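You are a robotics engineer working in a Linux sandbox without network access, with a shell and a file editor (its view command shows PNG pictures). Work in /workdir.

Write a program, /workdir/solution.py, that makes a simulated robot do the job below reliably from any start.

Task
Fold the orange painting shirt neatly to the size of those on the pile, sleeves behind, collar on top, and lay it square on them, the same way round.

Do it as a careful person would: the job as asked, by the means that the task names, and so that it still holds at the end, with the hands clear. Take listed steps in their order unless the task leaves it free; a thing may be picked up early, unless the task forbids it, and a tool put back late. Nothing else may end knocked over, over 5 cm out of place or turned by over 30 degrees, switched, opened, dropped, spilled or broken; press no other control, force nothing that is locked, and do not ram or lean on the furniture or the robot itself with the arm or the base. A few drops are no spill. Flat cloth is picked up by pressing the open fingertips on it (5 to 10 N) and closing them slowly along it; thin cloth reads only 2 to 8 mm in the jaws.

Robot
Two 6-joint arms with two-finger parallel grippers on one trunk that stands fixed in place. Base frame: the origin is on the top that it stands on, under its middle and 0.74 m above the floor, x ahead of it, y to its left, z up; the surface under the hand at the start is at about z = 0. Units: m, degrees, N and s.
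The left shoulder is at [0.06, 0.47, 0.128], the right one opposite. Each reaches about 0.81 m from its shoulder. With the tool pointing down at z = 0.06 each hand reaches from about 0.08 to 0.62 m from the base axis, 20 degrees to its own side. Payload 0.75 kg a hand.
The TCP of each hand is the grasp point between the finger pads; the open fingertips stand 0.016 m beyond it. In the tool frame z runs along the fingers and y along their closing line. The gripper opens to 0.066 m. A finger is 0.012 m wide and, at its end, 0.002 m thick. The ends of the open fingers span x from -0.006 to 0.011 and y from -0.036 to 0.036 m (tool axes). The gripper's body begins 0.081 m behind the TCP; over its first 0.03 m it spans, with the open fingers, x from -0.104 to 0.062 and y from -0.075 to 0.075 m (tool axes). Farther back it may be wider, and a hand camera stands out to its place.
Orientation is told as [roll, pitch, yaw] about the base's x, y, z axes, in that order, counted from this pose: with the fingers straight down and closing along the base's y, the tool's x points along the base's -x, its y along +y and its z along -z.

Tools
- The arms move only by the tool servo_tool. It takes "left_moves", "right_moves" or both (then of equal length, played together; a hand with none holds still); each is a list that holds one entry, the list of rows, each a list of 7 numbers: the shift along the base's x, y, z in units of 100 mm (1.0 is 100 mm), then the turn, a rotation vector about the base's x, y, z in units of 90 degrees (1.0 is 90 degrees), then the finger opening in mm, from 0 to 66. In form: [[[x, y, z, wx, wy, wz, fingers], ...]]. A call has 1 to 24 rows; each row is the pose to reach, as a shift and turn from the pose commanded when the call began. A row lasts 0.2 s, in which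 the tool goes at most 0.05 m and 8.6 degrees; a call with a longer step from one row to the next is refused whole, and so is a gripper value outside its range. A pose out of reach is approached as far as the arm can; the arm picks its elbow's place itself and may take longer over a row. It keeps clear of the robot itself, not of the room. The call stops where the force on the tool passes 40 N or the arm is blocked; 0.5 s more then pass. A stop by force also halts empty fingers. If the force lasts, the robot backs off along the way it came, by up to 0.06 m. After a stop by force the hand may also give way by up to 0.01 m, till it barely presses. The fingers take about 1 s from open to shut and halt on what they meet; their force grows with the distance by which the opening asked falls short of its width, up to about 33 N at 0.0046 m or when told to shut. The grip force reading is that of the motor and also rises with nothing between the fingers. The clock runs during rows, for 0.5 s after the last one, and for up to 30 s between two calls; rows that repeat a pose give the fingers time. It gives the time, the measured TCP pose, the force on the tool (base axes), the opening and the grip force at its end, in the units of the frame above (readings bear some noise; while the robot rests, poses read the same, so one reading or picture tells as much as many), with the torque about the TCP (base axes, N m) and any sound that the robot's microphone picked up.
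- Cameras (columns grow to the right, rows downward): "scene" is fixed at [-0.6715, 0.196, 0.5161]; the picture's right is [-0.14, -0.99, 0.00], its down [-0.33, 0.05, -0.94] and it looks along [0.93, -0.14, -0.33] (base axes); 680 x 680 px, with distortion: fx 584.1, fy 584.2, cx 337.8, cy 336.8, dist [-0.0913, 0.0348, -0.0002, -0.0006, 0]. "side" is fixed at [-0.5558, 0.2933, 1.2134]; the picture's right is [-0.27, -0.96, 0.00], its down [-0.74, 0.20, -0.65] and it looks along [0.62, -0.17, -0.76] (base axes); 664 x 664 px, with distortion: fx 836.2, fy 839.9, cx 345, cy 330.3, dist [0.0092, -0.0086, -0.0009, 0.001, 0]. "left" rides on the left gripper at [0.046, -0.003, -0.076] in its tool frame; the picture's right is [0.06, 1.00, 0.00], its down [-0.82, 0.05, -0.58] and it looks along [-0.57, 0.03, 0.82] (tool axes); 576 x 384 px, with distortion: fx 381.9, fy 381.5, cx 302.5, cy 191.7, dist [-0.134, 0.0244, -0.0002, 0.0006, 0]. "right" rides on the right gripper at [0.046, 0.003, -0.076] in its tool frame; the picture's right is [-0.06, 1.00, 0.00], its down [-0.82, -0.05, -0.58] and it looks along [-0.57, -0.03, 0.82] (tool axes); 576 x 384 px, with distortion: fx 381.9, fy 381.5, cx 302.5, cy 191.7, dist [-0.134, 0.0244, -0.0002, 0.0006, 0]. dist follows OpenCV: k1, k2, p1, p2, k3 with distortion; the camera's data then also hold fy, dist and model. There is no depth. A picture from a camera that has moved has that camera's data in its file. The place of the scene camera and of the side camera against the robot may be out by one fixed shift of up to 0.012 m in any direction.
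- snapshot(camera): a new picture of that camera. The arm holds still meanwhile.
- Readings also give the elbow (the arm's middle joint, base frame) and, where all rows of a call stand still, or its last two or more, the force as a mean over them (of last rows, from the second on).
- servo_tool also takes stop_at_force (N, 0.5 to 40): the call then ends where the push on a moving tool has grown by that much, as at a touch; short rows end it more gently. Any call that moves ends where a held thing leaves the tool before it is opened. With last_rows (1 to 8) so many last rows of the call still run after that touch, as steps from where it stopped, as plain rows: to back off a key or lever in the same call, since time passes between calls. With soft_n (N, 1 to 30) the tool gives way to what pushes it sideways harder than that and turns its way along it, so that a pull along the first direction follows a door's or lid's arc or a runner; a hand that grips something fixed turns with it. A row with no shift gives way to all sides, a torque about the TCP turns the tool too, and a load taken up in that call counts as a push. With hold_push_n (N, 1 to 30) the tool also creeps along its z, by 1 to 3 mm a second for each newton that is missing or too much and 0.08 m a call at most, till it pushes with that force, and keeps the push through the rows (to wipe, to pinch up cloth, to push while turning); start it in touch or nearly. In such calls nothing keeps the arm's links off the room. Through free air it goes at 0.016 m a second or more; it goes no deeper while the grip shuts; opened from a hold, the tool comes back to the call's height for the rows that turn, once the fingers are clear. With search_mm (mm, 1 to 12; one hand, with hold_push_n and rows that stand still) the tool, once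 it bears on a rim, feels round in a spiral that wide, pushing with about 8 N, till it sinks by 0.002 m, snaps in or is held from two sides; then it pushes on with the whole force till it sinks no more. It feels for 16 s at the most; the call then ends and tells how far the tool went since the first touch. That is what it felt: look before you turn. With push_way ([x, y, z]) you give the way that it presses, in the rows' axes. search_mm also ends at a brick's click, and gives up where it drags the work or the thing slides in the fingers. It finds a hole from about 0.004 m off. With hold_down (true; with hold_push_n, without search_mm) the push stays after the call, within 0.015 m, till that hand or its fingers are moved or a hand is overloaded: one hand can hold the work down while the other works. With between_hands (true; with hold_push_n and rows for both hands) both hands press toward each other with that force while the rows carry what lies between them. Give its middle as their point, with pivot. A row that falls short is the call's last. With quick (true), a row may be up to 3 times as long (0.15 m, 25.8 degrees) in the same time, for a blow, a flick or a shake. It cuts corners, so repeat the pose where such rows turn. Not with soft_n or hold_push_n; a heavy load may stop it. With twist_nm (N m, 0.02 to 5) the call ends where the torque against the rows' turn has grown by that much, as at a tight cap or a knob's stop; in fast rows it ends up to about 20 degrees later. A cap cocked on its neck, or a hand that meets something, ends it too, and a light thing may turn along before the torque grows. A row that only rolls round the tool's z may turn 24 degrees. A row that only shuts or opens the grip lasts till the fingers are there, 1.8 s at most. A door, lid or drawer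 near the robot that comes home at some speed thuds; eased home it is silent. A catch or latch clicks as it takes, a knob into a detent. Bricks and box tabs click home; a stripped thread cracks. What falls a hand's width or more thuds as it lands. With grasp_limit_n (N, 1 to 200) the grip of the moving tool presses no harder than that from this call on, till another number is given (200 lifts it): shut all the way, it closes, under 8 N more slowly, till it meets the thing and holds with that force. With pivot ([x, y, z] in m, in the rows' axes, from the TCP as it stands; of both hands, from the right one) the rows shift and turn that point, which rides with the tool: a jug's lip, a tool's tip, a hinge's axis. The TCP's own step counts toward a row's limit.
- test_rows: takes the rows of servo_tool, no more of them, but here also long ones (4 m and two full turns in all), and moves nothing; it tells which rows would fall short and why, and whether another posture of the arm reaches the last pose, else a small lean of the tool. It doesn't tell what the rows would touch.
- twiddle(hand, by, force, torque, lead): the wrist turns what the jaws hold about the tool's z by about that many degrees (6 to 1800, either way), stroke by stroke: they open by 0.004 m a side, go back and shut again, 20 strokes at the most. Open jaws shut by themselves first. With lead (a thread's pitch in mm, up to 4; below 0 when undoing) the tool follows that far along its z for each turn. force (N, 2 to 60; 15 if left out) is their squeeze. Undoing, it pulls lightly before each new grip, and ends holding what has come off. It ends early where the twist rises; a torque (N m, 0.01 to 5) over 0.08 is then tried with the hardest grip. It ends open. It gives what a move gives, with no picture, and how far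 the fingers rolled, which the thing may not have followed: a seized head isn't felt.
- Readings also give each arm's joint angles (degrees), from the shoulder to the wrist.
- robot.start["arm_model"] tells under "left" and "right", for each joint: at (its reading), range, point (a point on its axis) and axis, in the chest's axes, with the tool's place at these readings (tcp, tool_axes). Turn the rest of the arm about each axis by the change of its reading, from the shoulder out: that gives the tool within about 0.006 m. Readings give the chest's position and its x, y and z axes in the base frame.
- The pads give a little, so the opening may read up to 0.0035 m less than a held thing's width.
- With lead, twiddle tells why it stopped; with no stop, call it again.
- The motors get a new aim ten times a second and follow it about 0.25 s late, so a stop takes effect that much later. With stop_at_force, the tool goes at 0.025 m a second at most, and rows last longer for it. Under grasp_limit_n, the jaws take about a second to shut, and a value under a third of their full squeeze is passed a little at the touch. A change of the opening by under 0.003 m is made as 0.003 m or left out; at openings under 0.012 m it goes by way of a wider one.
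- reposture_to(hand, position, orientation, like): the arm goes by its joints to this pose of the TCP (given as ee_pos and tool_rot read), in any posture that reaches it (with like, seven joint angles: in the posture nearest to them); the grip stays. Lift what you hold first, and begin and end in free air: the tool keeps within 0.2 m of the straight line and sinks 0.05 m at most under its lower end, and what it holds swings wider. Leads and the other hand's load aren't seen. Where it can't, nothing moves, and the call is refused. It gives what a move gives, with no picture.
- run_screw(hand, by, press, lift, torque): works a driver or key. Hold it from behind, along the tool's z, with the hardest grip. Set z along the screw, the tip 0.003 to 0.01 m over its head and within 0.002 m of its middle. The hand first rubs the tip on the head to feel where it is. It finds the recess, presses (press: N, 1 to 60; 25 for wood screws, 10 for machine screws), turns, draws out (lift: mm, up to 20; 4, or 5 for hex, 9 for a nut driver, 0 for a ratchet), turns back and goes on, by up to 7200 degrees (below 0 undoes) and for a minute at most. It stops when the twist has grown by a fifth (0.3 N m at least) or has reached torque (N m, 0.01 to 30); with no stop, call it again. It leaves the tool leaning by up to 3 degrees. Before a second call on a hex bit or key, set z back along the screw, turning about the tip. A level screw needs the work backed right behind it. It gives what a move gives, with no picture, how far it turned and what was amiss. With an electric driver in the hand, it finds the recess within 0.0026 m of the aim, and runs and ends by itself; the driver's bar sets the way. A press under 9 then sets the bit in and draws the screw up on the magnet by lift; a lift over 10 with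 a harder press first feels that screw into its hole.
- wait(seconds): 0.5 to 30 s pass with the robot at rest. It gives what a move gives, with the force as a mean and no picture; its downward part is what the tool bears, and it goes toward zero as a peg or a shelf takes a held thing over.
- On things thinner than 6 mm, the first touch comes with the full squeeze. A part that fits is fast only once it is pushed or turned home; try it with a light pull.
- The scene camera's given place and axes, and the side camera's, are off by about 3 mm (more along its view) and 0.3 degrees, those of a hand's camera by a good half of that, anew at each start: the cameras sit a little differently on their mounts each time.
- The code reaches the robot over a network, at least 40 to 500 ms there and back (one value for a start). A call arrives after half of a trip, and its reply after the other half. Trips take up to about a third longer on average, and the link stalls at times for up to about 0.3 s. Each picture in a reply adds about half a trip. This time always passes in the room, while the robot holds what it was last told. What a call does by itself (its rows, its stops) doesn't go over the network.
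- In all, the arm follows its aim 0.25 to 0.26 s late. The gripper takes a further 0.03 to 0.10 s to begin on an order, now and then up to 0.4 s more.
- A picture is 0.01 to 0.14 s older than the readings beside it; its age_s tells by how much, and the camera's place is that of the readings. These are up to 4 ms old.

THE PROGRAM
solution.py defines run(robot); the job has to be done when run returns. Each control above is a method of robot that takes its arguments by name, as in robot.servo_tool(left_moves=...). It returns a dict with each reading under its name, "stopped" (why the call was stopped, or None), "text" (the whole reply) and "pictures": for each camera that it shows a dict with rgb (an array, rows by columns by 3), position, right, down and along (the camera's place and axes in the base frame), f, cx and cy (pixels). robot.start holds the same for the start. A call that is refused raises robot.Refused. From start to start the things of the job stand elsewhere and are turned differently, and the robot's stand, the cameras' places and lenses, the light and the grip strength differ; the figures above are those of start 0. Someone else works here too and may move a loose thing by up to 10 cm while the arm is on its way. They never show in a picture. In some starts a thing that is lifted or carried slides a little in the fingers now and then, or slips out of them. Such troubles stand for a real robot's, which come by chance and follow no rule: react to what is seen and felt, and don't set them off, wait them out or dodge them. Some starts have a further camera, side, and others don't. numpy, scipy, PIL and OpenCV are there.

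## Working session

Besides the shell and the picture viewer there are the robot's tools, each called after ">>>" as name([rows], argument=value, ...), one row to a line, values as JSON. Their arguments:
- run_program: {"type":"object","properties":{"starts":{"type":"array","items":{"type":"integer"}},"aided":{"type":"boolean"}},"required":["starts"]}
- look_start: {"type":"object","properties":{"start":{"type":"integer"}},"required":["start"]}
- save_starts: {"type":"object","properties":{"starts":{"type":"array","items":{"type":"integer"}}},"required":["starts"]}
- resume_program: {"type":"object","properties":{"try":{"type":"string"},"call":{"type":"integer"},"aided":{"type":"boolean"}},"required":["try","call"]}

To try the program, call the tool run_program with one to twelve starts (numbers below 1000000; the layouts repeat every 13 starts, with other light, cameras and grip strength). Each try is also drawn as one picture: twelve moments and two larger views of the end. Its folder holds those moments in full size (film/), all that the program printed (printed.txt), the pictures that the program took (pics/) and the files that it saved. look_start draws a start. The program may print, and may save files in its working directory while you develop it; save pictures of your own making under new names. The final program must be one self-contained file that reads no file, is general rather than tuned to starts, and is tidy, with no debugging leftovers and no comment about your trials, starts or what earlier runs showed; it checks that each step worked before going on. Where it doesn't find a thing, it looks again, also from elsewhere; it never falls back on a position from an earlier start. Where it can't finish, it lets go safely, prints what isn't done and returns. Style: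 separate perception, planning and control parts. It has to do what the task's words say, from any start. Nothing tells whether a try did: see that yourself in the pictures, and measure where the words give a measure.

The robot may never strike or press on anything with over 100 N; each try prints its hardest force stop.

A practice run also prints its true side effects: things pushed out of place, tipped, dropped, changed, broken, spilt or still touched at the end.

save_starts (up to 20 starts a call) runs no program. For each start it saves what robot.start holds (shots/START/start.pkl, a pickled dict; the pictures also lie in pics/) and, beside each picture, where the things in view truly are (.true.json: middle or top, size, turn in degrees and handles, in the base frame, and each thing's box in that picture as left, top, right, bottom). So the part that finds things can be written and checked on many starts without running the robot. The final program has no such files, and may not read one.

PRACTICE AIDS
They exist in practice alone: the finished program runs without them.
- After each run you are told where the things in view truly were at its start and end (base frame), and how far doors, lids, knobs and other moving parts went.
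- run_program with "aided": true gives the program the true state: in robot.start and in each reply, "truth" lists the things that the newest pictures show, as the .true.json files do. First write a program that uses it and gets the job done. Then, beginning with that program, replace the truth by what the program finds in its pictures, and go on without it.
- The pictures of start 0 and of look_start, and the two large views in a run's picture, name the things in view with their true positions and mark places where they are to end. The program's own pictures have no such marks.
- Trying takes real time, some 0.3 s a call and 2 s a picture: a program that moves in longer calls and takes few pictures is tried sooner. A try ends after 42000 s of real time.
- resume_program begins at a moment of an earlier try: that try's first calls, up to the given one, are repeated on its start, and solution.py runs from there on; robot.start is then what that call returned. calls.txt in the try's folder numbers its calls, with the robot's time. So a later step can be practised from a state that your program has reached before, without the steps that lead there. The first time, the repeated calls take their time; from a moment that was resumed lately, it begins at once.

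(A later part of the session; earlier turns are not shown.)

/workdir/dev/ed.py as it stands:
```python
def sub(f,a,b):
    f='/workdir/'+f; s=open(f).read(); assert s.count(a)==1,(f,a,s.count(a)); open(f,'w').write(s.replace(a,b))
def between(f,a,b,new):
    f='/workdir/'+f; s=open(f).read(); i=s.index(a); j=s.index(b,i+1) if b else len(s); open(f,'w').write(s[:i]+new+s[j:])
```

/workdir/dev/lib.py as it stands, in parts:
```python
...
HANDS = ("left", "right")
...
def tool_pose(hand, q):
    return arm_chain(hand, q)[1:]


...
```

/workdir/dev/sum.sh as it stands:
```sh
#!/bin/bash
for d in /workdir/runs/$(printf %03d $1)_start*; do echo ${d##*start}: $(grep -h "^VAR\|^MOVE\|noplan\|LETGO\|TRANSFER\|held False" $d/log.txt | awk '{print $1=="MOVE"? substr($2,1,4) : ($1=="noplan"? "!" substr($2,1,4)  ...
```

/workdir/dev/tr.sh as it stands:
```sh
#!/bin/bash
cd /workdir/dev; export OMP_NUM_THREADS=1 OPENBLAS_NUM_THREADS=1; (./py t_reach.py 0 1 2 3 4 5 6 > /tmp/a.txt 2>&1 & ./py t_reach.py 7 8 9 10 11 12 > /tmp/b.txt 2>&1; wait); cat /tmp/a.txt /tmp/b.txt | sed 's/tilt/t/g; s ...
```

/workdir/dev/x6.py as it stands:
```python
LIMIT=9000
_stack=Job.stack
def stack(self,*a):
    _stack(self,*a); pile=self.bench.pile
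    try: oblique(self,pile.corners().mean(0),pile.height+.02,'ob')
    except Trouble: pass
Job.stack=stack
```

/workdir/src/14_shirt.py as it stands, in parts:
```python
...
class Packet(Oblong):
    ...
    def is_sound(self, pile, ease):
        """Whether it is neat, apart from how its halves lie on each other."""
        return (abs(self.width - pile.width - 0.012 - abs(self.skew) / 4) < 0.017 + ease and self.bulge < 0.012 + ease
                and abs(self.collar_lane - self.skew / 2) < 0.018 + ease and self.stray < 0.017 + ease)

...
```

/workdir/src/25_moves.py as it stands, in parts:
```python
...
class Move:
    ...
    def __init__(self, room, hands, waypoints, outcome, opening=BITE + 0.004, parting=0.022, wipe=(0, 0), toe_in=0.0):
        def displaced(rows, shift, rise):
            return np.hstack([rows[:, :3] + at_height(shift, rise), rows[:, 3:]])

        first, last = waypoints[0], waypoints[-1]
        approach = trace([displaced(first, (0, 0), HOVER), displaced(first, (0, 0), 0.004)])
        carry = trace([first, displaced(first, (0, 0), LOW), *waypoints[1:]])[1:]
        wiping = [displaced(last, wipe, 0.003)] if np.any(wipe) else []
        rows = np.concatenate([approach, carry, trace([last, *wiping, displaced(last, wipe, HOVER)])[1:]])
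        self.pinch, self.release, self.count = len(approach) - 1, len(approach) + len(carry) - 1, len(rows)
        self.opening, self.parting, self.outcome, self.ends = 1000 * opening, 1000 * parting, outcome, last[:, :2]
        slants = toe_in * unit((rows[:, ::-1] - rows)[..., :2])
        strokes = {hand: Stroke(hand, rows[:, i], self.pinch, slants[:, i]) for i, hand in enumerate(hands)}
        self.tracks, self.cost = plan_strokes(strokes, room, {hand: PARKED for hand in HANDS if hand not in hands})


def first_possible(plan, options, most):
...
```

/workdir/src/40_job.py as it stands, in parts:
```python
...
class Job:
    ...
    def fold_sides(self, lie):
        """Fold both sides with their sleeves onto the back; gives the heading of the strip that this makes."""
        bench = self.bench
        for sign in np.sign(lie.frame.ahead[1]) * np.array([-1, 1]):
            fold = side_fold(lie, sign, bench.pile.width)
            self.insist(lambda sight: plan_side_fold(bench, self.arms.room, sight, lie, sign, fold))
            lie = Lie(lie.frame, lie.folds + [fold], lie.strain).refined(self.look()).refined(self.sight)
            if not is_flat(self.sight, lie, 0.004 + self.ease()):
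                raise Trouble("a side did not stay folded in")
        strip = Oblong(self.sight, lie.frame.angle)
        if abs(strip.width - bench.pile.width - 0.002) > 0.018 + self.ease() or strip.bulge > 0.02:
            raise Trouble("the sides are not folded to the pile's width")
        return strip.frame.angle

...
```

```bash
cd /workdir/dev; cat > p_.py <<'E'
from ed import *
F='src/25_moves.py'
sub(F,'''for hand in HANDS if hand not in hands})
''','''for hand in HANDS if hand not in hands})
        self.cost += sum(16 * (1 + tool_pose(hand, track[self.pinch])[1][2, 2]) for hand, track in self.tracks.items())
''')
E
./py p_.py; ./build.sh dev/x6.py; export OMP_NUM_THREADS=1 OPENBLAS_NUM_THREADS=1; (./py t_reach.py $(seq 100 2 130) > /tmp/a.txt 2>&1 & ./py t_reach.py $(seq 101 2 131) > /tmp/b.txt 2>&1; wait); cat /tmp/a.txt /tmp/b.txt | sed 's/tilt/t/g; s/ tw-\?1\?[0-9]\b//g; s/cost [0-9.]*//; s/ n [0-9]*//; s/ 0\./ ./g; s/ [lr] r0\...//g; s/ r0\...//g' | tr -d '\n' | sed 's/\([0-9]* lay \.\)/\n\1/g'
```

```text
built
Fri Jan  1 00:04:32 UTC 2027
 
100 lay .46 [0.18 .21] 150   100 lay [0.24 .04] -95.0  tow .24  | t10 t56 | t20 t20  fold h .18 gap .016  | t20 t21 | t30 t10  refold  | t10 t15 | t19 t19  carry  | t11 t19 | t15 t12  clear .01  back  | t15 t15 | t12 t54 tw-20 
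102 lay .47 [0.23 .18] 170   102 lay [0.24 .04] -95.0  tow .24  | t10 t56 | t20 t20  fold h .18 gap .027  | t20 t21 | t30 t10  refold  | t10 t15 | t19 t19  carry  | t11 t11 | t15 t12  clear .02  back  | t12 t19 | t12 t54 tw-20 
104 lay .46 [0.17 .2 ] 155   104 lay [0.24 .04] -95.0  tow .24  | t10 t56 | t20 t20  fold h .18 gap .013  | t20 t21 | t30 t10  refold  | t10 t15 | t19 t19  carry  | t11 t15 | t15 t12  clear .01  back  | t13 t15 | t12 t54 tw-20 
106 lay .47 [0.24 .19] 178   106 lay [0.24 .04] -95.0  tow .24  | t10 t56 | t20 t20  fold h .18 gap .036  | t20 t21 | t30 t10  refold  | t10 t15 | t19 t19  carry  | t11 t12 | t15 t12  clear .02  back  | t11 t15 | t12 t54 tw-20 
108 lay .46 [0.18 .19] 170   108 lay [0.24 .04] -95.0  tow .24  | t10 t56 | t20 t20  fold h .18 gap .024  | t20 t21 | t30 t10  refold  | t10 t15 | t19 t19  carry  | t11 t11 | t15 t12  clear .02  back  | t12 t15 | t12 t54 tw-20 
110 lay .46 [0.2  .26] 180   110 lay [0.22 .1 ] -95.0  tow .18  | t15 t54 | t15 t15  fold h .12 gap .037  | t20 t21 | t21 t15  refold  | t25 t17 | t20 t20  carry  | t12 t30 | t12 t23  clear .02  back  | t36 t12 | t27 t19 
112 lay .42 [0.13 .18] 201   112 lay [0.26 .02] -100.0  tow .25  | t15 t55 | t16 t20  fold h .17 gap .031  | t15 t14 | t28 t20  refold  | t20 t20 | t14 t14  carry  | t11 t11 | t19 t19  clear .04  back  | t15 t12 | t11 t54 tw-20 
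114 lay .45 [0.22 .23] 193   114 lay [0.22 .06] -95.0  tow .22  | t7 t55 | t25 t20  fold h .15 gap .035  | t20 t24 | t21 t8  refold  | t30 t30 | t14 t14  carry  | t27 t22 | t11 t21  clear .03  back  | t20 t30 | t23 t12 
116 lay .43 [0.16 .21] 183   116 lay [0.22 .06] -95.0  tow .22  | t7 t55 | t25 t20  fold h .15 gap .037  | t20 t24 | t22 t8  refold  | t30 t30 | t14 t14  carry  | t26 t14 | t11 t27  clear .03  back  | t12 t30 | t30 t12 
118 lay .46 [0.16 .21] 161   118 lay [0.24 .04] -95.0  tow .24  | t10 t56 | t20 t20  fold h .18 gap .029  | t20 t21 | t26 t10  refold  | t10 t15 | t19 t19  carry  | t11 t15 | t15 t12  clear .02  back  | t15 t15 | t11 t53 tw-20 
120 lay .46 [0.23 .2 ] 190   120 lay [0.24 .04] -95.0  tow .24  | t10 t56 | t20 t20  fold h .18 gap .035  | t20 t21 | t30 t10  refold  | t10 t15 | t19 t19  carry  | t11 t16 | t15 t12  clear .03  back  | t15 t19 | t11 t54 tw-20 
122 lay .46 [0.22 .22] 161   122 lay [0.22 .06] -95.0  tow .22  | t7 t55 | t25 t20  fold h .17 gap .039  | t20 t24 | t21 t6  refold  | t30 t30 | t15 t15  carry  | t29 t21 | t11 t11  clear .01  back  | t29 t27 | t11 t12 
124 lay .44 [0.14 .19] 186   124 lay [0.24 .04] -95.0  tow .24  | t10 t56 | t20 t20  fold h .17 gap .037  | t20 t20 | t30 t10  refold  | t10 t15 | t18 t19  carry  | t11 t12 | t15 t31  clear .03  back  | t12 t12 | t32 t53 tw-21 
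126 lay .4 [0.17 .28] 209   126 lay [0.24 .06] -105.0  tow .20  | t15 t52 | t15 t15  fold h .12 gap .029  | t20 t22 | t17 t15  refold  | t7 t24 | t31 t20   the left hand cannot follow the path 
128 lay .44 [0.18 .23] 174   128 lay [0.24 .06] -100.0  tow .22  | t15 t55 | t15 t15  fold h .12 gap .039  | t15 t14 | t25 t15  refold  | t21 t15 | t13 t26  carry  | t11 t19 | t15 t15  clear .02  back  | t21 t11 | t15 t12 
130 lay .43 [0.2  .21] 174   130 lay [0.22 .06] -100.0  tow .21  | t10 t53 | t20 t20  fold h .14 gap .038  | t20 t25 | t21 t9  refold  | t30 t30 | t15 t15  carry  | t23 t16 | t11 t12  clear .02  back  | t19 t17 | t11 t12 
101 lay .64 [ .26 -0.28] 6   101 lay [ .22 -0.12] 90.0  tow .17  | t15 t15 | t15 t55  fold h .12 gap .039  | t26 t15 | t20 t23  refold  | t20 t25 | t26 t11  carry  | t12 t39 | t15 t13  clear .02  back  | t49 tw-27 t9 | t15 t12 
103 lay .59 [ .22 -0.18] 24   103 lay [ .24 -0.02] 100.0  tow .25  | t20 t20 | t10 t55  fold h .18 gap .016  | t25 t10 | t20 t20  refold  | t15 t15 | t30 t30  carry  | t23 t12 | t12 t24  clear .01  back  | t15 t12 | t23 t19 
105 lay .62 [ .16 -0.17] 0   105 lay [ .24 -0.04] 95.0  tow .24  | t20 t20 | t10 t56  fold h .18 gap .013  | t30 t10 | t20 t21  refold  | t15 t16 | t30 t30  carry  | t19 t12 | t12 t12  clear .02  back  | t15 t12 | t11 t15 
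107 lay .62 [ .22 -0.23] 15   107 lay [ .24 -0.06] 95.0  tow .22  | t20 t20 | t12 t55  fold h .14 gap .036  | t26 t15 | t20 t18  refold  | t5 t30 | t34 t21  carry  | t15 t23 | t12 t12  clear .02  back  | t35 t17 | t18 t12 
109 lay .61 [ .17 -0.27] -11   109 lay [ .22 -0.1 ] 90.0  tow .19  | t20 t20 | t10 t54  fold h .12 gap .037  | t26 t15 | t20 t22  refold  | t20 t25 | t20 t10  carry  | t12 t35 | t15 t34  clear .04  back  | t46 t9 | t32 t27 
111 lay .57 [ .21 -0.23] 10   111 lay [ .22 -0.08] 95.0  tow .20  | t20 t20 | t12 t54  fold h .13 gap .039  | t21 t10 | t20 t19  refold  | t10 t29 | t33 t21  carry  | t15 t23 | t23 t11  clear .02  back  | t32 t18 | t12 t27 
113 lay .57 [ .21 -0.17] 7   113 lay [ .2  -0.04] 95.0  tow .24  | t35 t20 | t4 t53  fold h .18 gap .029  | t21 t2 | t20 t30  refold  | t20 t30 | t29 t20  carry  | t23 t12 | t27 t12  clear .03  back  | t12 t12 | t11 t21 
115 lay .62 [ .21 -0.24] 21   115 lay [ .24 -0.06] 95.0  tow .22  | t20 t20 | t12 t55  fold h .15 gap .039  | t26 t15 | t20 t18  refold  | t9 t17 | t30 t30  carry  | t15 t24 | t32 t12  clear .01  back  | t33 t18 | t12 t17 
117 lay .64 [ .28 -0.25] -9   117 lay [ .22 -0.08] 90.0  tow .21  | t20 t20 | t10 t55  fold h .13 gap .039  | t26 t10 | t20 t19  refold  | t0 t26 | t36 t23  carry  | t12 t38 | t19 t11  clear .03  back  | t44 t14 | t15 t24 
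119 lay .65 [ .22 -0.28] -24   119 lay [ .22 -0.1 ] 90.0  tow .19  | t20 t20 | t10 t54  fold h .12 gap .039  | t26 t14 | t20 t20  refold  | t5 t24 | t41 t25  carry  | t11 t47 | t15 t28  clear .04  back  | t51 t12 | t26 t19 
121 lay .62 [ .24 -0.28] 5   121 lay [ .22 -0.12] 90.0  tow .17  | t15 t15 | t15 t55  fold h .12 gap .038  | t26 t15 | t20 t24  refold  | t20 t25 | t26 t12  carry  | t13 t39 | t15 t12  clear .02  back  | t49 tw-27 t9 | t11 t12 
123 lay .62 [ .27 -0.19] -21   123 lay [ .24 -0.04] 95.0  tow .24  | t20 t20 | t10 t56  fold h .18 gap .003  | t30 t10 | t20 t21  refold  | t15 t16 | t30 t30  carry  | t19 t24 | t12 t12  clear .04  back  | t22 t12 | t11 t15 
125 lay .64 [ .24 -0.21] -21   125 lay [ .24 -0.04] 95.0  tow .24  | t20 t20 | t10 t56  fold h .18 gap .025  | t30 t10 | t20 t21  refold  | t15 t16 | t30 t30  carry  | t19 t27 | t12 t12  clear .03  back  | t26 t24 | t12 t15 
127 lay .57 [ .2 -0.2] 27   127 lay [ .22 -0.04] 105.0  tow .22  | t20 t20 | t10 t50  fold h .17 gap .039  | t17 t8 | t20 t25  refold  | t20 t25 | t30 t29  carry  | t19 t13 | t32 t12  clear .01  back  | t15 t12 | t27 t27 
129 lay .64 [ .27 -0.18] 31   129 lay [ .28 -0.02] 100.0  tow .24  | t15 t15 | t15 t55  fold h .18 gap .006  | t31 t20 | t15 t14  refold  | t14 t14 | t20 t20  carry  | t19 t14 | t15 t11  clear .01  back  | t11 t12 | t12 t19 
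131 lay .62 [ .21 -0.24] -23   131 lay [ .22 -0.06] 90.0  tow .23  | t15 t15 | t30 t59  fold h .17 gap .037  | t30 t30 | t15 t13  refold  | t13 t18 | t30 t26  carry  | t19 t31 | t19 t21  clear .04  back  | t32 t20 | t23 t18
```

```bash
cd /workdir/dev; cat fakeall.sh; time ./fakeall.sh 2>&1 | cut -c1-260 | tail -40
```

```text
#!/bin/bash
export OMP_NUM_THREADS=1 OPENBLAS_NUM_THREADS=1
cd /workdir; echo ${@:-0 1 2 3 4 5 6 7 8 9 10 11 12} | xargs -n1 -P2 python3 dev/fake.py 2>&1 | tail -40 | tr '\n' ';' | sed 's/; /\n /g'; echo
The shirt lies on the pile.;0 ok 33;The shirt lies on the pile.;1 ok 36;The shirt lies on the pile.;2 ok 49;dev time limit;3 ok 70;The shirt lies on the pile.;4 ok 66;The shirt lies on the pile.;5 ok 48;The shirt lies on the pile.;6 ok 34;The shirt lies on the
real	6m24.838s
user	10m20.930s
sys	1m38.111s
```

```bash
cd /workdir/dev; cat fake.py; ls -d /tmp/fake* /tmp/runs* 2>/dev/null
```

```text
"""kinematic stand-in for the robot with painted pictures and scripted cloth, to catch crashes before a run"""
import sys,os,pickle,json,numpy as np,shutil,cv2,glob,time
from scipy.spatial.transform import Rotation as Ro
k=int(sys.argv[1]); st=pickle.load(open(f'/workdir/shots/{k}/start.pkl','rb')); T=[t for f in glob.glob(f'/workdir/shots/{k}/pics/*.true.json')+glob.glob(f'/workdir/shots/{k+13}/pics/*.true.json') for t in json.load(open(f))['things']]
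d=f'/tmp/runs/fake_start{k}'; shutil.rmtree(d,ignore_errors=True); os.makedirs(d); os.chdir(d)
sys.path.insert(0,'/workdir'); import solution as S
from solution import Frame,box,heading,norm,at_height
p=max([t for t in T if 'folded' in t['name']],key=lambda t:t['centre'][2]); a=np.radians(p['yaw']+90); PILE=Frame(np.array(p['centre'][:2])-.0645*heading(a),a)
heap=np.array([t for t in T if 'painting' in t['name']][0]['centre'][:2]); side=-np.sign(p['centre'][1])
front={1:.6,7:.59,2:.455,5:.4,6:.47,11:.46,12:.4}.get(k%13,.645)
def fill(im,P,c): cv2.fillPoly(im,[np.int32((S.to_cells(P)[:,::-1]*2+.5)*8)],c,cv2.LINE_AA,3)
OR=(190,95,55,255)
def flower(im,f,cut=-.056):
    fill(im,f.to_table(box([cut,-.06],[.056,.06])),(225,220,205,255)); t=np.arange(16)*np.pi/8
    fill(im,f.to_table(heading(t)*np.tile([.047,.027],8)[:,None]),(80,85,158,255)); fill(im,f.to_table(heading(t)*.011),(230,170,40,255))
base=np.full((980,1320,4),(195,195,185,255),np.uint8)
fill(base,box([front,-1],[1,1]),(150,143,140,255) if side>0 else (60,58,55,255)); fill(base,box([-1,-1],[front-.7,1]),(150,143,140,255) if side<0 else (60,58,55,255))
top=np.zeros_like(base); fill(top,PILE.to_table(box([-.04,-.089],[.173,.089])),OR); flower(top,PILE,-.04)
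class W: last=None; im=None; frame=None; folds=[]; n=0; h=.036
def world():
    m=getattr(S.Dev,'last',None)
    if W.im is not None and m is W.last: return W.im
    W.last=m; W.im=im=base.copy()
    def paint(lie): im[cv2.resize((lie.depth(S.MAP_XY)>0).astype(np.uint8),None,fx=2,fy=2)>0]=OR
    if m is None: t=np.arange(9)*.7; fill(im,heap+heading(t+k)*np.array([.13,.09,.1,.08,.11,.09,.1,.11,.08])[:,None],OR)
    elif m.name=='drawing_out':
        o=m.outcome; f=Frame((o[1]+o[2])/2,S.bearing(o[1]-o[0])); fill(im,f.to_table([[.01,0],[-.15,.07],[-.38,.06],[-.46,0],[-.36,-.07],[-.15,-.07]]),OR)
    elif m.name=='stretching':
        A,B=m.waypoints[-1][:,:2]; n=S.unit((A+B)/2-m.outcome.mean(0)); sg=np.sign(S.across(A-B)@n)
        n=sg*S.unit(S.across(A-B)); h,c=S.HEM_CORNER*[1,-sg],S.CUFF_TOP*[1,sg]; ang=S.bearing(A-B)-S.bearing(c-h); paint(S.Lie(Frame(Frame(B,ang).to_table(-h),ang),[Frame(A+.006*n,S.bearing(n))]))
    elif m.name=='spreading':
        o=m.outcome; W.frame=Frame((o[0]+o[-1])/2,S.bearing(o[8]-(o[0]+o[-1])/2)); W.folds=[]; paint(S.Lie(W.frame)); W.n+=1
        if W.n==1: flower(im,Frame(W.frame.to_table([.267,0]),W.frame.angle))
    elif m.name=='side_fold':
        sg=np.sign(W.frame.to_local(m.waypoints[0][0,:2])[1]); W.folds.append(S.side_fold(S.Lie(W.frame),sg,.176)); paint(S.Lie(W.frame,W.folds))
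    elif m.name=='towing':
        sh=(m.waypoints[-1]-m.waypoints[0])[0,:2]; im[cv2.resize((S.Lie(W.frame,W.folds).depth(S.MAP_XY-sh)>0).astype(np.uint8),None,fx=2,fy=2)>0]=OR
    elif m.name[:4] in('half','refo'):
        if m.name[0]=='h': o=m.outcome; W.f=Frame((o[1]+o[2])/2,S.bearing(o[0]-o[1]))
        d=.056 if m.name[0]=='r' else .04; f=Frame(W.f.to_table([.056,0]),W.f.angle); fill(im,f.to_table([[-d,-.094],[.14,-.094],[.17,-.052],[.157,0],[.17,.052],[.14,.094],[-d,.094]]),OR); flower(im,f,-d)
    else: W.h=.07
    return im
RAYS={}
def render(p):
    key=p['rgb'].shape
    if key not in RAYS:
        px=np.stack(np.meshgrid(np.arange(key[1]),np.arange(key[0])),-1).reshape(-1,1,2).astype(np.float32)
        u=cv2.undistortPoints(px,np.array([[p['f'],0,p['cx']],[0,p['fy'],p['cy']],[0,0,1]]),np.array(p['dist'],float)); RAYS[key]=at_height(u.reshape(*key[:2],2),1)
    r=RAYS[key]@np.array([p['right'],p['down'],p['along']]); c=np.array(p['position']); w=world()
    def at(im,z): return cv2.remap(im,np.float32(S.to_cells(c+r*((z-c[2])/np.minimum(r[...,2:],-1e-3)))[...,::-1]*2+.5),None,cv2.INTER_LINEAR,borderMode=cv2.BORDER_REPLICATE)
    a,b=at(w,.002),at(top,W.h); return np.where(b[...,3:]>250,b[...,:3],a[...,:3])
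class R:
    start=st; Refused=ValueError; t=0
    P={h:np.array(st[h+'_ee_pos']) for h in S.HANDS}; A={h:Ro.from_euler('xyz',st[h+'_tool_rot'],degrees=True).as_matrix()@S.TOOL_DOWN for h in S.HANDS}
    P0=dict(P);A0=dict(A);last={k:v for k,v in st.items() if k!='pictures'}; rng=np.random.default_rng(k)
    def servo_tool(s,**k):
        o=dict(s.last); o['stopped']=None; cut=None
        shut=[h for h in S.HANDS if h+'_moves' in k and k[h+'_moves'][0][0][6]==0 and o[h+'_grip_width']>0]
        if shut and s.rng.random()<float(os.environ.get('SLIP',0)): cut=1+s.rng.integers(sum(r[6]==0 for r in k[shut[0]+'_moves'][0]))
        for h in S.HANDS:
            if h+'_moves' in k:
                r=np.array(k[h+'_moves'][0]);n=len(r);assert n<=24 and np.isfinite(r).all() and 0<=r[:,6].min() and r[:,6].max()<=66
                z=np.vstack([np.zeros(7),r]); f=3 if k.get('quick') else 1; Q=Ro.from_rotvec(z[:,3:6]*np.pi/2)
                assert norm(np.diff(z[:,:3],axis=0)).max()<=.5*f and (Q[1:]*Q[:-1].inv()).magnitude().max()<np.radians(8.6*f)
                r=r[:cut]; s.P[h]=s.P[h]+r[-1,:3]/10; s.A[h]=Ro.from_rotvec(r[-1,3:6]*np.pi/2).as_matrix()@s.A[h]
                q=S.joints_for(h,s.P[h],s.A[h])[0]
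                o[h+'_ee_pos']=s.P[h];o[h+'_tool_rot']=Ro.from_matrix(s.A[h]@S.TOOL_DOWN).as_euler('xyz',degrees=True);o[h+'_grip_width']=max(r[-1,6]/1e3,.003)
        if cut: o['stopped']='slip'; o[shut[s.rng.integers(len(shut))]+'_grip_width']=0.
        s.t+=n*.2+.8;o['clock']=s.t;s.last=o;return o
    def reposture_to(s,**k): return s.last
    def snapshot(s,camera):
        p=dict(st['pictures'][camera]);s.t+=.2
        if camera in s.P:
            M=s.A[camera]@s.A0[camera].T;p['position']=s.P[camera]+M@(p['position']-s.P0[camera])
            for a in('right','down','along'):p[a]=M@p[a]
            p['rgb']=render(p)
        return {'pictures':{camera:p}}
S.LIMIT=int(os.environ.get('LIMIT',70))
S.sag=lambda hand,q: 0*q
t=time.time(); S.run(R()); print(k,'ok',round(time.time()-t))
/tmp/runs
```

```bash
cd /workdir/dev; sed 's#/workdir/runs/$(printf %03d $1)_start\*#/tmp/runs/fake_start*#' sum.sh > fsum.sh; chmod +x fsum.sh; ./fsum.sh 0 300; grep "STATE\|MOVE" /tmp/runs/fake_start3/log.txt | cut -c1-200 | head -12
```

```text
0: draw draw stre spre spre side side towi !half half carr
1: draw draw stre spre spre side side towi !half half refo carr
10: draw draw stre spre spre side side [ the sides are not folded to the pile's width] draw stre spre side side [ the sides are not folded to the pile's width] draw stre spre side side towi !half half refo carr
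11: draw draw stre spre spre side side [ the sides are not folded to the pile's width] draw stre spre side side [ the sides are not folded to the pile's width] draw stre spre side side [ the sides are not folded to the pile's width] draw stre spre side side towi !half half refo
12: draw draw stre spre spre side side [ the sides are not folded to the pile's width] draw stre spre side side [ the sides are not folded to the pile's width] draw stre spre side side towi !half half refo carr
16:
17:
2: draw draw stre spre spre side side [ the sides are not folded to the pile's width] draw stre spre side side towi !half half refo carr
21:
22:
23:
26:
3: draw draw stre spre spre side side [ the sides are not folded to the pile's width] draw stre spre side side [ the sides are not folded to the pile's width] draw stre spre side side [ the sides are not folded to the pile's width] draw stre spre side
4: draw draw stre spre spre side side [ the sides are not folded to the pile's width] draw stre spre side side [ the sides are not folded to the pile's width] draw stre spre side side towi !half half refo carr
5: draw draw stre spre spre side side [ the sides are not folded to the pile's width] draw stre spre side side towi !half half refo carr
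6: draw draw stre spre spre side side towi !half half refo carr
7: draw draw stre spre spre side side [ the sides are not folded to the pile's width] draw stre spre side side [ the sides are not folded to the pile's width] draw stre spre side side towi !half half refo carr
8: draw draw stre spre spre side side [ the sides are not folded to the pile's width] draw stre spre side side [ the sides are not folded to the pile's width] draw stre spre side side [ the sides are not folded to the pile's width] draw stre spre side side towi !half half refo
9: draw draw stre spre spre side side [ the sides are not folded to the pile's width] draw stre spre side side [ the sides are not folded to the pile's width] draw stre spre side side [ the sides are not folded to the pile's width] draw stre spre side
STATE opened misfit 39.7 lack 317 share 0.19 print 0 flanks []
MOVE drawing_out 0.09 44 from [[0.079, 0.085, 0.004]] to [[0.32, 0.5, 0.02]] (7,)
STATE hung misfit 38.9 lack 245 share 0.32 print 0 flanks [(55, -1), (57, -1), (58, -1)]
MOVE drawing_out 0.1 49 from [[0.169, 0.087, 0.004]] to [[0.2, -0.04, 0.02]] (7,)
STATE hung by a corner misfit 47.8 lack 183 share 0.32 print 0 flanks [(55, -1), (56, -1), (59, -1)]
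MOVE stretching 0.11 36 from [[0.351, 0.373, 0.0], [0.203, -0.031, 0.0]] to [[0.481, 0.307, 0.012], [0.54, -0.14, 0.012]] (7,)
STATE opened misfit 33.0 lack 143 share 0.71 print 0 flanks [(16, -1), (51, -1), (53, -1)]
MOVE spreading 0.88 47 from [[0.223, -0.035, 0.0], [0.527, -0.121, 0.0]] to [[-0.003, 0.226, 0.012], [0.093, -0.086, 0.012]] (7,)
STATE opened misfit 0.6 lack 2 share 0.98 print 795 flanks [(14, -1), (15, -1), (40, -1)]
MOVE spreading 0.05 43 from [[0.454, 0.206, 0.0], [0.358, -0.1, 0.0]] to [[-0.003, 0.226, 0.012], [0.093, -0.086, 0.012]] (7,)
MOVE side_fold 0.02 17 from [[0.454, 0.206, 0.0], [0.358, -0.1, 0.0]] to [[0.18, 0.21, 0.018], [0.258, -0.099, 0.014]] (7,)
MOVE side_fold 0.25 17 from [[-0.014, 0.206, 0.0], [0.082, -0.1, 0.0]] to [[0.263, 0.21, 0.018], [0.183, -0.099, 0.014]] (7,)
```

```bash
cd /workdir; grep -A3 "def side_fold" /tmp/src_v5/27_folds.py; for d in runs/017_*; do grep -h "^BENCH" $d/log.txt | sed 's/.*\(left\|right\) \[\(.*\){.*/\2/' | cut -c1-110; grep -h "^STRIP\|^PACKET\|^TOP" $d/log.txt | cut -c1-200; done; sed -i 's/S.side_fold(S.Lie(W.frame),sg,.176)/S.side_fold(S.Lie(W.frame),sg,.19)/' dev/fake.py
```

```text
def side_fold(lie, sign, width):
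    """The line about which one side is folded in. The strip tapers, so that its hem end hides under the chest."""
    ends = lie.place((np.array([[0, -0.007], [0.42, 0.003]]) + [0, width / 2 + FOLD_LOSS]) * [1, sign])
    return Frame(ends.mean(0), bearing(ends[1] - ends[0]) + sign * np.pi / 2)
 0.2365 -0.1541] 7.423623630077904 0.03665596855473539 0.04799999999999992 0.182 
 0.1256 -0.2632] -8.216485486199046 0.036273607979554555 0.04749999999999992 0.184 
STRIP [ 0.199 -0.106] 85.2 L 0.428 W 0.177 bulge 0.003 widths [0.159 0.177 0.168]
PACKET False [0.215 0.081] -93.4 L 0.199 W 0.187 bulge 0.001 widths [0.187 0.188 0.182] flower [0.0376 0.0015] collar [0.1986 0.0024] nape 0.016
STRIP [ 0.202 -0.103] 87.8 L 0.434 W 0.183 bulge 0.003 widths [0.159 0.181 0.183]
0.2157 0.2501] 167.9046586966447 0.03689700609291634 0.04899999999999992 0.185 
 0.2874 -0.2984] 27.116461830953057 0.034893049884044604 0.044999999999999915 0.184 
STRIP [ 0.224 -0.097] 89.9 L 0.434 W 0.186 bulge 0.004 widths [0.165 0.189 0.189]
 0.2748 -0.241 ] -27.24639843900656 0.03669278876690565 0.05099999999999992 0.18 
STRIP [ 0.226 -0.081] 90.3 L 0.436 W 0.193 bulge 0.002 widths [0.167 0.194 0.194]
0.1536 0.2552] -145.14862776702472 0.03644775053273402 0.04699999999999992 0.1875 
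0.227  0.2576] -177.12357901688438 0.03598393957814052 0.04699999999999992 0.184 
 0.1896 -0.2339] 10.785609167821415 0.03535898266245372 0.04899999999999992 0.188 
STRIP [ 0.22  -0.062] 90.9 L 0.431 W 0.185 bulge 0.001 widths [0.163 0.185 0.181]
PACKET False [0.193 0.139] -88.6 L 0.215 W 0.193 bulge 0.001 widths [0.191 0.195 0.189] flower [0.0573 0.0022] collar [0.2153 0.0331] nape -0.004
STRIP [ 0.225 -0.078] 87.7 L 0.432 W 0.195 bulge 0.003 widths [0.187 0.196 0.191]
PACKET True [0.243 0.154] -89.9 L 0.223 W 0.209 bulge 0.002 widths [0.207 0.209 0.209] flower [ 0.0624 -0.0082] collar [ 0.2234 -0.0127] nape 0.005
TOP overhang 0.023 shift [ 0.0064 -0.0012] turn 0.8 gaps 0.013
 0.2704 -0.2951] -17.34242936474945 0.03549024061711135 0.04899999999999992 0.1845 
STRIP [ 0.204 -0.126] 85.5 L 0.433 W 0.185 bulge 0.006 widths [0.17  0.185 0.188]
 0.2097 -0.2508] 29.171793564959646 0.0368566488380807 0.04699999999999992 0.188 
STRIP [ 0.202 -0.083] 86.2 L 0.437 W 0.189 bulge 0.005 widths [0.173 0.19  0.191]
PACKET True [0.194 0.144] -90.1 L 0.209 W 0.207 bulge 0.002 widths [0.203 0.207 0.207] flower [0.049  0.0059] collar [0.2094 0.0197] nape 0.015
0.1551 0.2053] 167.50273555796008 0.0365179133488483 0.04899999999999992 0.183 
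0.104 0.221] -149.75381761681464 0.034307549995204245 0.04699999999999992 0.18 
STRIP [0.204 0.051] -91.4 L 0.437 W 0.175 bulge 0.003 widths [0.151 0.175 0.177]
```

```bash
cd /workdir/dev; cat > p_.py <<'E'
from ed import *
sub('src/40_job.py','abs(strip.width - bench.pile.width - 0.002) > 0.018','abs(strip.width - bench.pile.width + 0.004) > 0.019')
sub('src/14_shirt.py','pile.width - 0.012 - abs(self.skew) / 4) < 0.017','pile.width - 0.008 - abs(self.skew) / 4) < 0.021')
E
./py p_.py; ./build.sh dev/x6.py; rm -rf /tmp/runs; SLIP=0.12 ./fakeall.sh 5 12 3 9; ./fsum.sh 0 500
```

```text
built
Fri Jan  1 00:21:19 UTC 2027
The shirt lies on the pile.;5 ok 55;dev time limit;12 ok 72;The shirt lies on the pile.;3 ok 56;The shirt lies on the pile.;9 ok 43;
12: draw draw stre [ a move was cut short (slip)] draw [ a move was cut short (slip)] draw [ a move was cut short (slip)] draw draw stre spre spre [ a move was cut short (slip)] spre side side towi !half half refo [ a move was cut short (slip)] draw draw stre spre side side towi !half half refo
3: draw [ a move was cut short (slip)] draw [ a move was cut short (slip)] draw draw [ a move was cut short (slip)] draw draw stre spre [ a move was cut short (slip)] spre spre [ a move was cut short (slip)] spre [ a move was cut short (slip)] spre side side towi !half half !refo refo carr
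5: draw draw [ a move was cut short (slip)] draw [ a move was cut short (slip)] draw [ a move was cut short (slip)] draw draw stre spre [ a move was cut short (slip)] spre [ a move was cut short (slip)] spre spre [ a move was cut short (slip)] spre side side towi !half half refo carr
9: draw draw stre spre [ a move was cut short (slip)] spre [ a move was cut short (slip)] spre spre side side towi !half half refo carr
```

>>> run_program(starts=[39,40,41,42,43,44,45,46,48,49,50,51], aided=true)

```text
start 39: the program ran to its end; ended at 644 s after 284 calls; force stops 0; side effects: none; picture: runs/020_start39/film.png
truly, at the start (base frame, m): orange painting shirt middle [0.197, 0.194, 0.028], its own corners (two of the hem, then the upper outer ends) [[0.133, 0.184, 0.002], [0.195, 0.116, 0.002], [0.234, 0.104, 0.001], [0.123, 0.25, 0.001]], the middle of its top edge [0.297, 0.217, 0.002], 20% lying open; folded orange shirt middle [0.241, -0.158, 0.031], turned -83.0 degrees; folded orange shirt middle [0.253, -0.148, 0.01], turned -86.0 degrees
truly, at the end (base frame, m): orange painting shirt middle [0.217, -0.175, 0.056], its own corners (two of the hem, then the upper outer ends) [[0.288, -0.1, 0.046], [0.285, -0.2, 0.051], [0.18, -0.196, 0.047], [0.235, -0.199, 0.055]], the middle of its top edge [0.336, -0.147, 0.043], 29% lying open; folded orange shirt middle [0.245, -0.172, 0.031], turned -82.0 degrees; folded orange shirt middle [0.255, -0.157, 0.01], turned -86.0 degrees
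The shirt lies on the pile.

start 40: the program ran to its end; ended at 713 s after 326 calls; force stops 0; side effects: none; picture: runs/020_start40/film.png
truly, at the start (base frame, m): orange painting shirt middle [0.127, 0.1, 0.028], its own corners (two of the hem, then the upper outer ends) [[0.069, 0.13, 0.002], [0.08, 0.039, 0.002], [0.105, 0.006, 0.001], [0.1, 0.189, 0.001]], the middle of its top edge [0.221, 0.06, 0.002], 21% lying open; folded orange shirt middle [0.136, -0.265, 0.031], turned -100.0 degrees; folded orange shirt middle [0.145, -0.267, 0.01], turned -103.0 degrees
truly, at the end (base frame, m): orange painting shirt middle [0.235, 0.117, 0.005], its own corners (two of the hem, then the upper outer ends) [[0.345, -0.104, 0.002], [0.115, -0.08, 0.004], [0.005, 0.243, 0.015], [0.462, 0.164, 0.009]], the middle of its top edge [0.255, 0.304, 0.002], 90% lying open; folded orange shirt middle [0.136, -0.265, 0.031], turned -100.0 degrees; folded orange shirt middle [0.145, -0.267, 0.01], turned -103.0 degrees
dev time limit

start 41: the program ran to its end; ended at 635 s after 270 calls; force stops 0; side effects: none; picture: runs/020_start41/film.png
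truly, at the start (base frame, m): orange painting shirt middle [0.191, -0.222, 0.028], its own corners (two of the hem, then the upper outer ends) [[0.256, -0.231, 0.002], [0.216, -0.148, 0.002], [0.182, -0.126, 0.001], [0.246, -0.297, 0.001]], the middle of its top edge [0.089, -0.215, 0.002], 21% lying open; folded orange shirt middle [0.21, 0.249, 0.031], turned 77.0 degrees; black paint pot middle [0.275, 0.74, 0.024], turned -90.0 degrees; folded orange shirt middle [0.2, 0.25, 0.01], turned 74.0 degrees; blue paint pot middle [0.201, 0.74, 0.024], turned -90.0 degrees; green paint pot middle [0.127, 0.74, 0.024], turned -90.0 degrees; red paint pot middle [0.164, 0.81, 0.024], turned -90.0 degrees
truly, at the end (base frame, m): orange painting shirt middle [0.199, -0.048, 0.011], its own corners (two of the hem, then the upper outer ends) [[0.396, -0.17, 0.015], [0.124, -0.309, 0.008], [0.244, -0.034, 0.008], [0.271, 0.136, 0.028]], the middle of its top edge [0.078, 0.111, 0.002], 61% lying open
dev time limit

start 42: the program ran to its end; ended at 653 s after 272 calls; force stops 0; side effects: none; picture: runs/020_start42/film.png
truly, at the start (base frame, m): orange painting shirt middle [0.189, 0.07, 0.028], its own corners (two of the hem, then the upper outer ends) [[0.124, 0.071, 0.002], [0.173, -0.006, 0.002], [0.21, -0.025, 0.001], [0.126, 0.138, 0.001]], the middle of its top edge [0.291, 0.074, 0.002], 20% lying open; folded orange shirt middle [0.29, -0.299, 0.031], turned -64.0 degrees; folded orange shirt middle [0.297, -0.294, 0.01], turned -66.0 degrees; green paint pot middle [0.273, -0.84, 0.024], turned 90.0 degrees
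truly, at the end (base frame, m): orange painting shirt middle [0.218, 0.126, 0.008], its own corners (two of the hem, then the upper outer ends) [[0.237, -0.095, 0.022], [0.188, -0.084, 0.006], [0.279, 0.227, 0.02], [0.186, 0.227, 0.018]], the middle of its top edge [0.234, 0.323, 0.002], 49% lying open; folded orange shirt middle [0.29, -0.299, 0.031], turned -64.0 degrees
dev time limit

start 43: the program ran to its end; ended at 637 s after 263 calls; force stops 0; side effects: none; picture: runs/020_start43/film.png
truly, at the start (base frame, m): orange painting shirt middle [0.222, 0.113, 0.028], its own corners (two of the hem, then the upper outer ends) [[0.169, 0.152, 0.002], [0.166, 0.06, 0.002], [0.186, 0.024, 0.001], [0.209, 0.206, 0.001]], the middle of its top edge [0.309, 0.06, 0.002], 20% lying open; folded orange shirt middle [0.28, -0.243, 0.031], turned -118.0 degrees; folded orange shirt middle [0.289, -0.24, 0.01], turned -120.0 degrees
truly, at the end (base frame, m): orange painting shirt middle [0.215, 0.202, 0.007], its own corners (two of the hem, then the upper outer ends) [[0.367, 0.051, 0.004], [0.12, 0.019, 0.018], [-0.035, 0.259, 0.019], [0.436, 0.303, 0.014]], the middle of its top edge [0.192, 0.37, 0.003], 83% lying open; folded orange shirt middle [0.28, -0.243, 0.031], turned -118.0 degrees; folded orange shirt middle [0.289, -0.24, 0.01], turned -120.0 degrees
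dev time limit

start 44: the program ran to its end; ended at 656 s after 251 calls; force stops 0; side effects: painting shirt is still touched; picture: runs/020_start44/film.png
truly, at the start (base frame, m): orange painting shirt middle [0.203, -0.112, 0.028], its own corners (two of the hem, then the upper outer ends) [[0.266, -0.129, 0.002], [0.237, -0.042, 0.002], [0.206, -0.016, 0.001], [0.248, -0.194, 0.001]], the middle of its top edge [0.103, -0.092, 0.002], 20% lying open; folded orange shirt middle [0.15, 0.251, 0.031], turned 124.0 degrees; orange paint pot middle [0.299, 0.79, 0.024], turned -90.0 degrees; folded orange shirt middle [0.146, 0.245, 0.01], turned 122.0 degrees; black paint pot middle [0.225, 0.79, 0.024], turned -90.0 degrees; purple paint pot middle [0.336, 0.86, 0.024], turned -90.0 degrees; blue paint pot middle [0.151, 0.79, 0.024], turned -90.0 degrees; teal paint pot middle [0.262, 0.86, 0.024], turned -90.0 degrees
truly, at the end (base frame, m): orange painting shirt middle [0.166, -0.179, 0.005], its own corners (two of the hem, then the upper outer ends) [[0.082, 0.062, 0.02], [0.337, 0.016, 0.004], [0.369, -0.31, 0.01], [0.012, -0.274, 0.027]], the middle of its top edge [0.125, -0.36, 0.002], 88% lying open; folded orange shirt middle [0.15, 0.251, 0.031], turned 124.0 degrees; folded orange shirt middle [0.146, 0.245, 0.01], turned 122.0 degrees
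dev time limit

start 45: the program ran to its end; ended at 639 s after 268 calls; force stops 0; side effects: none; picture: runs/020_start45/film.png
truly, at the start (base frame, m): orange painting shirt middle [0.215, -0.261, 0.028], its own corners (two of the hem, then the upper outer ends) [[0.28, -0.268, 0.002], [0.238, -0.187, 0.002], [0.204, -0.165, 0.001], [0.272, -0.335, 0.001]], the middle of its top edge [0.113, -0.256, 0.002], 20% lying open; folded orange shirt middle [0.219, 0.263, 0.031], turned 93.0 degrees; orange paint pot middle [0.349, 0.74, 0.024], turned -90.0 degrees; folded orange shirt middle [0.208, 0.257, 0.01], turned 90.0 degrees; black paint pot middle [0.275, 0.74, 0.024], turned -90.0 degrees; blue paint pot middle [0.201, 0.74, 0.024], turned -90.0 degrees; yellow paint pot middle [0.238, 0.81, 0.024], turned -90.0 degrees
truly, at the end (base frame, m): orange painting shirt middle [0.237, -0.187, 0.015], its own corners (two of the hem, then the upper outer ends) [[0.303, -0.26, 0.023], [0.36, -0.35, 0.002], [0.277, -0.329, 0.001], [0.201, 0.063, 0.001]], the middle of its top edge [0.23, -0.101, 0.002], 41% lying open; folded orange shirt middle [0.219, 0.266, 0.031], turned 93.0 degrees; folded orange shirt middle [0.208, 0.261, 0.01], turned 90.0 degrees
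dev time limit

start 46: the program ran to its end; ended at 747 s after 278 calls; force stops 0; side effects: none; picture: runs/020_start46/film.png
truly, at the start (base frame, m): orange painting shirt middle [0.145, 0.095, 0.028], its own corners (two of the hem, then the upper outer ends) [[0.087, 0.125, 0.002], [0.098, 0.034, 0.002], [0.122, 0.001, 0.001], [0.118, 0.184, 0.001]], the middle of its top edge [0.239, 0.055, 0.002], 21% lying open; folded orange shirt middle [0.192, -0.236, 0.031], turned -80.0 degrees; folded orange shirt middle [0.203, -0.224, 0.01], turned -83.0 degrees
truly, at the end (base frame, m): orange painting shirt middle [0.289, 0.174, 0.014], its own corners (two of the hem, then the upper outer ends) [[0.202, 0.215, 0.012], [0.19, -0.043, 0.011], [0.309, 0.25, 0.019], [0.448, 0.274, 0.008]], the middle of its top edge [0.269, 0.314, 0.017], 41% lying open; folded orange shirt middle [0.192, -0.236, 0.031], turned -80.0 degrees; folded orange shirt middle [0.203, -0.224, 0.01], turned -83.0 degrees
dev time limit

start 48: the program ran to its end; ended at 658 s after 296 calls; force stops 0; side effects: none; picture: runs/020_start48/film.png
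truly, at the start (base frame, m): orange painting shirt middle [0.199, 0.123, 0.028], its own corners (two of the hem, then the upper outer ends) [[0.135, 0.138, 0.002], [0.168, 0.052, 0.002], [0.199, 0.026, 0.001], [0.151, 0.203, 0.001]], the middle of its top edge [0.3, 0.106, 0.002], 21% lying open; folded orange shirt middle [0.279, -0.297, 0.031], turned -108.0 degrees; folded orange shirt middle [0.288, -0.296, 0.01], turned -110.0 degrees; green paint pot middle [0.273, -0.84, 0.024], turned 90.0 degrees
truly, at the end (base frame, m): orange painting shirt middle [0.291, 0.195, 0.016], its own corners (two of the hem, then the upper outer ends) [[0.203, 0.118, 0.003], [0.195, -0.017, 0.004], [0.305, 0.205, 0.001], [0.415, 0.314, 0.001]], the middle of its top edge [0.274, 0.3, 0.002], 41% lying open; folded orange shirt middle [0.279, -0.297, 0.031], turned -108.0 degrees; folded orange shirt middle [0.288, -0.296, 0.01], turned -110.0 degrees
dev time limit

start 49: the program ran to its end; ended at 762 s after 355 calls; force stops 0; side effects: none; picture: runs/020_start49/film.png
truly, at the start (base frame, m): orange painting shirt middle [0.189, 0.184, 0.028], its own corners (two of the hem, then the upper outer ends) [[0.124, 0.181, 0.002], [0.179, 0.107, 0.002], [0.216, 0.091, 0.001], [0.121, 0.248, 0.001]], the middle of its top edge [0.291, 0.196, 0.002], 20% lying open; folded orange shirt middle [0.213, -0.253, 0.031], turned -62.0 degrees; folded orange shirt middle [0.22, -0.248, 0.01], turned -65.0 degrees; green paint pot middle [0.273, -0.74, 0.024], turned 90.0 degrees; blue paint pot middle [0.199, -0.74, 0.024], turned 90.0 degrees; pink paint pot middle [0.31, -0.81, 0.024], turned 90.0 degrees; red paint pot middle [0.236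, -0.81, 0.024], turned 90.0 degrees; black paint pot middle [0.125, -0.74, 0.024], turned 90.0 degrees
truly, at the end (base frame, m): orange painting shirt middle [0.223, 0.165, 0.003], its own corners (two of the hem, then the upper outer ends) [[0.38, -0.059, 0.002], [0.081, -0.056, 0.017], [-0.017, 0.28, 0.007], [0.456, 0.255, 0.005]], the middle of its top edge [0.226, 0.362, 0.002], 97% lying open; folded orange shirt middle [0.213, -0.253, 0.031], turned -62.0 degrees; folded orange shirt middle [0.22, -0.248, 0.01], turned -65.0 degrees
dev time limit

start 50: the program ran to its end; ended at 618 s after 246 calls; force stops 0; side effects: none; picture: runs/020_start50/film.png
truly, at the start (base frame, m): orange painting shirt middle [0.194, -0.232, 0.028], its own corners (two of the hem, then the upper outer ends) [[0.259, -0.242, 0.002], [0.22, -0.159, 0.002], [0.186, -0.136, 0.001], [0.248, -0.308, 0.001]], the middle of its top edge [0.093, -0.224, 0.002], 20% lying open; orange paint pot middle [0.349, 0.74, 0.024], turned -90.0 degrees; black paint pot middle [0.275, 0.74, 0.024], turned -90.0 degrees; blue paint pot middle [0.201, 0.74, 0.024], turned -90.0 degrees; purple paint pot middle [0.386, 0.81, 0.024], turned -90.0 degrees; folded orange shirt middle [0.154, 0.21, 0.031], turned 77.0 degrees; teal paint pot middle [0.312, 0.81, 0.024], turned -90.0 degrees
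truly, at the end (base frame, m): orange painting shirt middle [0.246, -0.18, 0.013], its own corners (two of the hem, then the upper outer ends) [[0.125, 0.065, 0.017], [0.219, -0.17, 0.002], [0.386, -0.359, 0.006], [0.296, -0.186, 0.003]], the middle of its top edge [0.194, -0.344, 0.017], 39% lying open; folded orange shirt middle [0.155, 0.212, 0.031], turned 76.0 degrees; folded orange shirt middle [0.145, 0.212, 0.01], turned 74.0 degrees
dev time limit

start 51: the program ran to its end; ended at 449 s after 241 calls; force stops 0; side effects: painting shirt is still touched; picture: runs/020_start51/film.png
truly, at the start (base frame, m): orange painting shirt middle [0.223, -0.184, 0.028], its own corners (two of the hem, then the upper outer ends) [[0.285, -0.204, 0.002], [0.26, -0.115, 0.002], [0.23, -0.087, 0.001], [0.264, -0.267, 0.001]], the middle of its top edge [0.124, -0.159, 0.002], 20% lying open; black paint pot middle [0.225, 0.79, 0.024], turned -90.0 degrees; folded orange shirt middle [0.099, 0.221, 0.031], turned 119.0 degrees; folded orange shirt middle [0.093, 0.216, 0.01], turned 116.0 degrees; blue paint pot middle [0.151, 0.79, 0.024], turned -90.0 degrees
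truly, at the end (base frame, m): orange painting shirt middle [0.187, -0.198, 0.007], its own corners (two of the hem, then the upper outer ends) [[0.241, 0.002, 0.002], [0.055, -0.007, 0.007], [-0.041, -0.329, 0.011], [0.425, -0.276, -0.02]], the middle of its top edge [0.193, -0.362, 0.002], 82% lying open; folded orange shirt middle [0.099, 0.221, 0.031], turned 119.0 degrees; folded orange shirt middle [0.093, 0.216, 0.01], turned 116.0 degrees
Not done: the shirt is not folded and on the pile, as a move was cut short (it fell short).
```

```bash
cd /workdir/dev; ./sum.sh 20 700
```

```text
39: draw draw stre draw draw stre draw draw stre draw stre spre spre spre side side towi !half half carr
40: draw draw stre [ the cloth slipped out of the fingers] draw draw stre draw stre spre spre [ a move was cut short (stopped in row 4 (left hand): the held thing le] draw stre spre spre spre spre spre spre spre
41: draw draw stre spre spre side side towi half MISS !half half MISS !half half [ a move was cut short (stopped in row 4 (right hand): the held thing l] draw draw stre draw draw stre draw draw stre
42: draw draw stre spre spre side side towi !half half MISS !half half MISS !half half carr !carr [ the left hand cannot follow the path] clea draw draw stre spre spre side side
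43: draw draw stre spre spre spre spre spre spre spre spre spre spre spre spre spre
44: [ a move was cut short (it fell short)] draw draw spre draw stre draw stre spre spre spre spre spre spre spre spre
45: draw draw stre spre spre spre side [ a side did not stay folded in] spre side side towi !half half carr carr [ the shirt is not folded like the others] draw draw stre draw
46: draw draw stre spre spre spre spre spre spre spre side side towi half [ the shirt is not folded like the others] draw draw stre draw
48: draw draw stre spre side side !towi towi !half half refo MISS [ the shirt is not folded like the others] draw draw stre draw draw stre draw stre draw draw stre draw
49: draw draw stre spre spre side side towi half MISS half refo [ the shirt is not folded like the others] draw draw draw stre spre spre spre
50: draw draw stre spre spre spre side side towi half carr carr [ the shirt is not folded like the others] draw draw spre draw stre
51: draw draw stre spre spre [ a move was cut short (it fell short)] spre [ a move was cut short (it fell short)] spre [ a move was cut short (it fell short)] spre [ a move was cut short (it fell short)] spre [ a move was cut short (it fell short)] spre [ a move was cut short (it fell short)] spre [ a move was cut short (it fell short)] spre [ a move was cut short (it fell short)] spre [ a move was cut short (it fell short)] spre [ a move was cut short (it fell short)] spre [ a move was cut short (it fell short)] spre [ a move was cut short (it fell short)] spre [ a move was cut short (it fell short)] spre [ a move was cut short (it fell short)] spre [ a move was cut short (it fell short)]
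```

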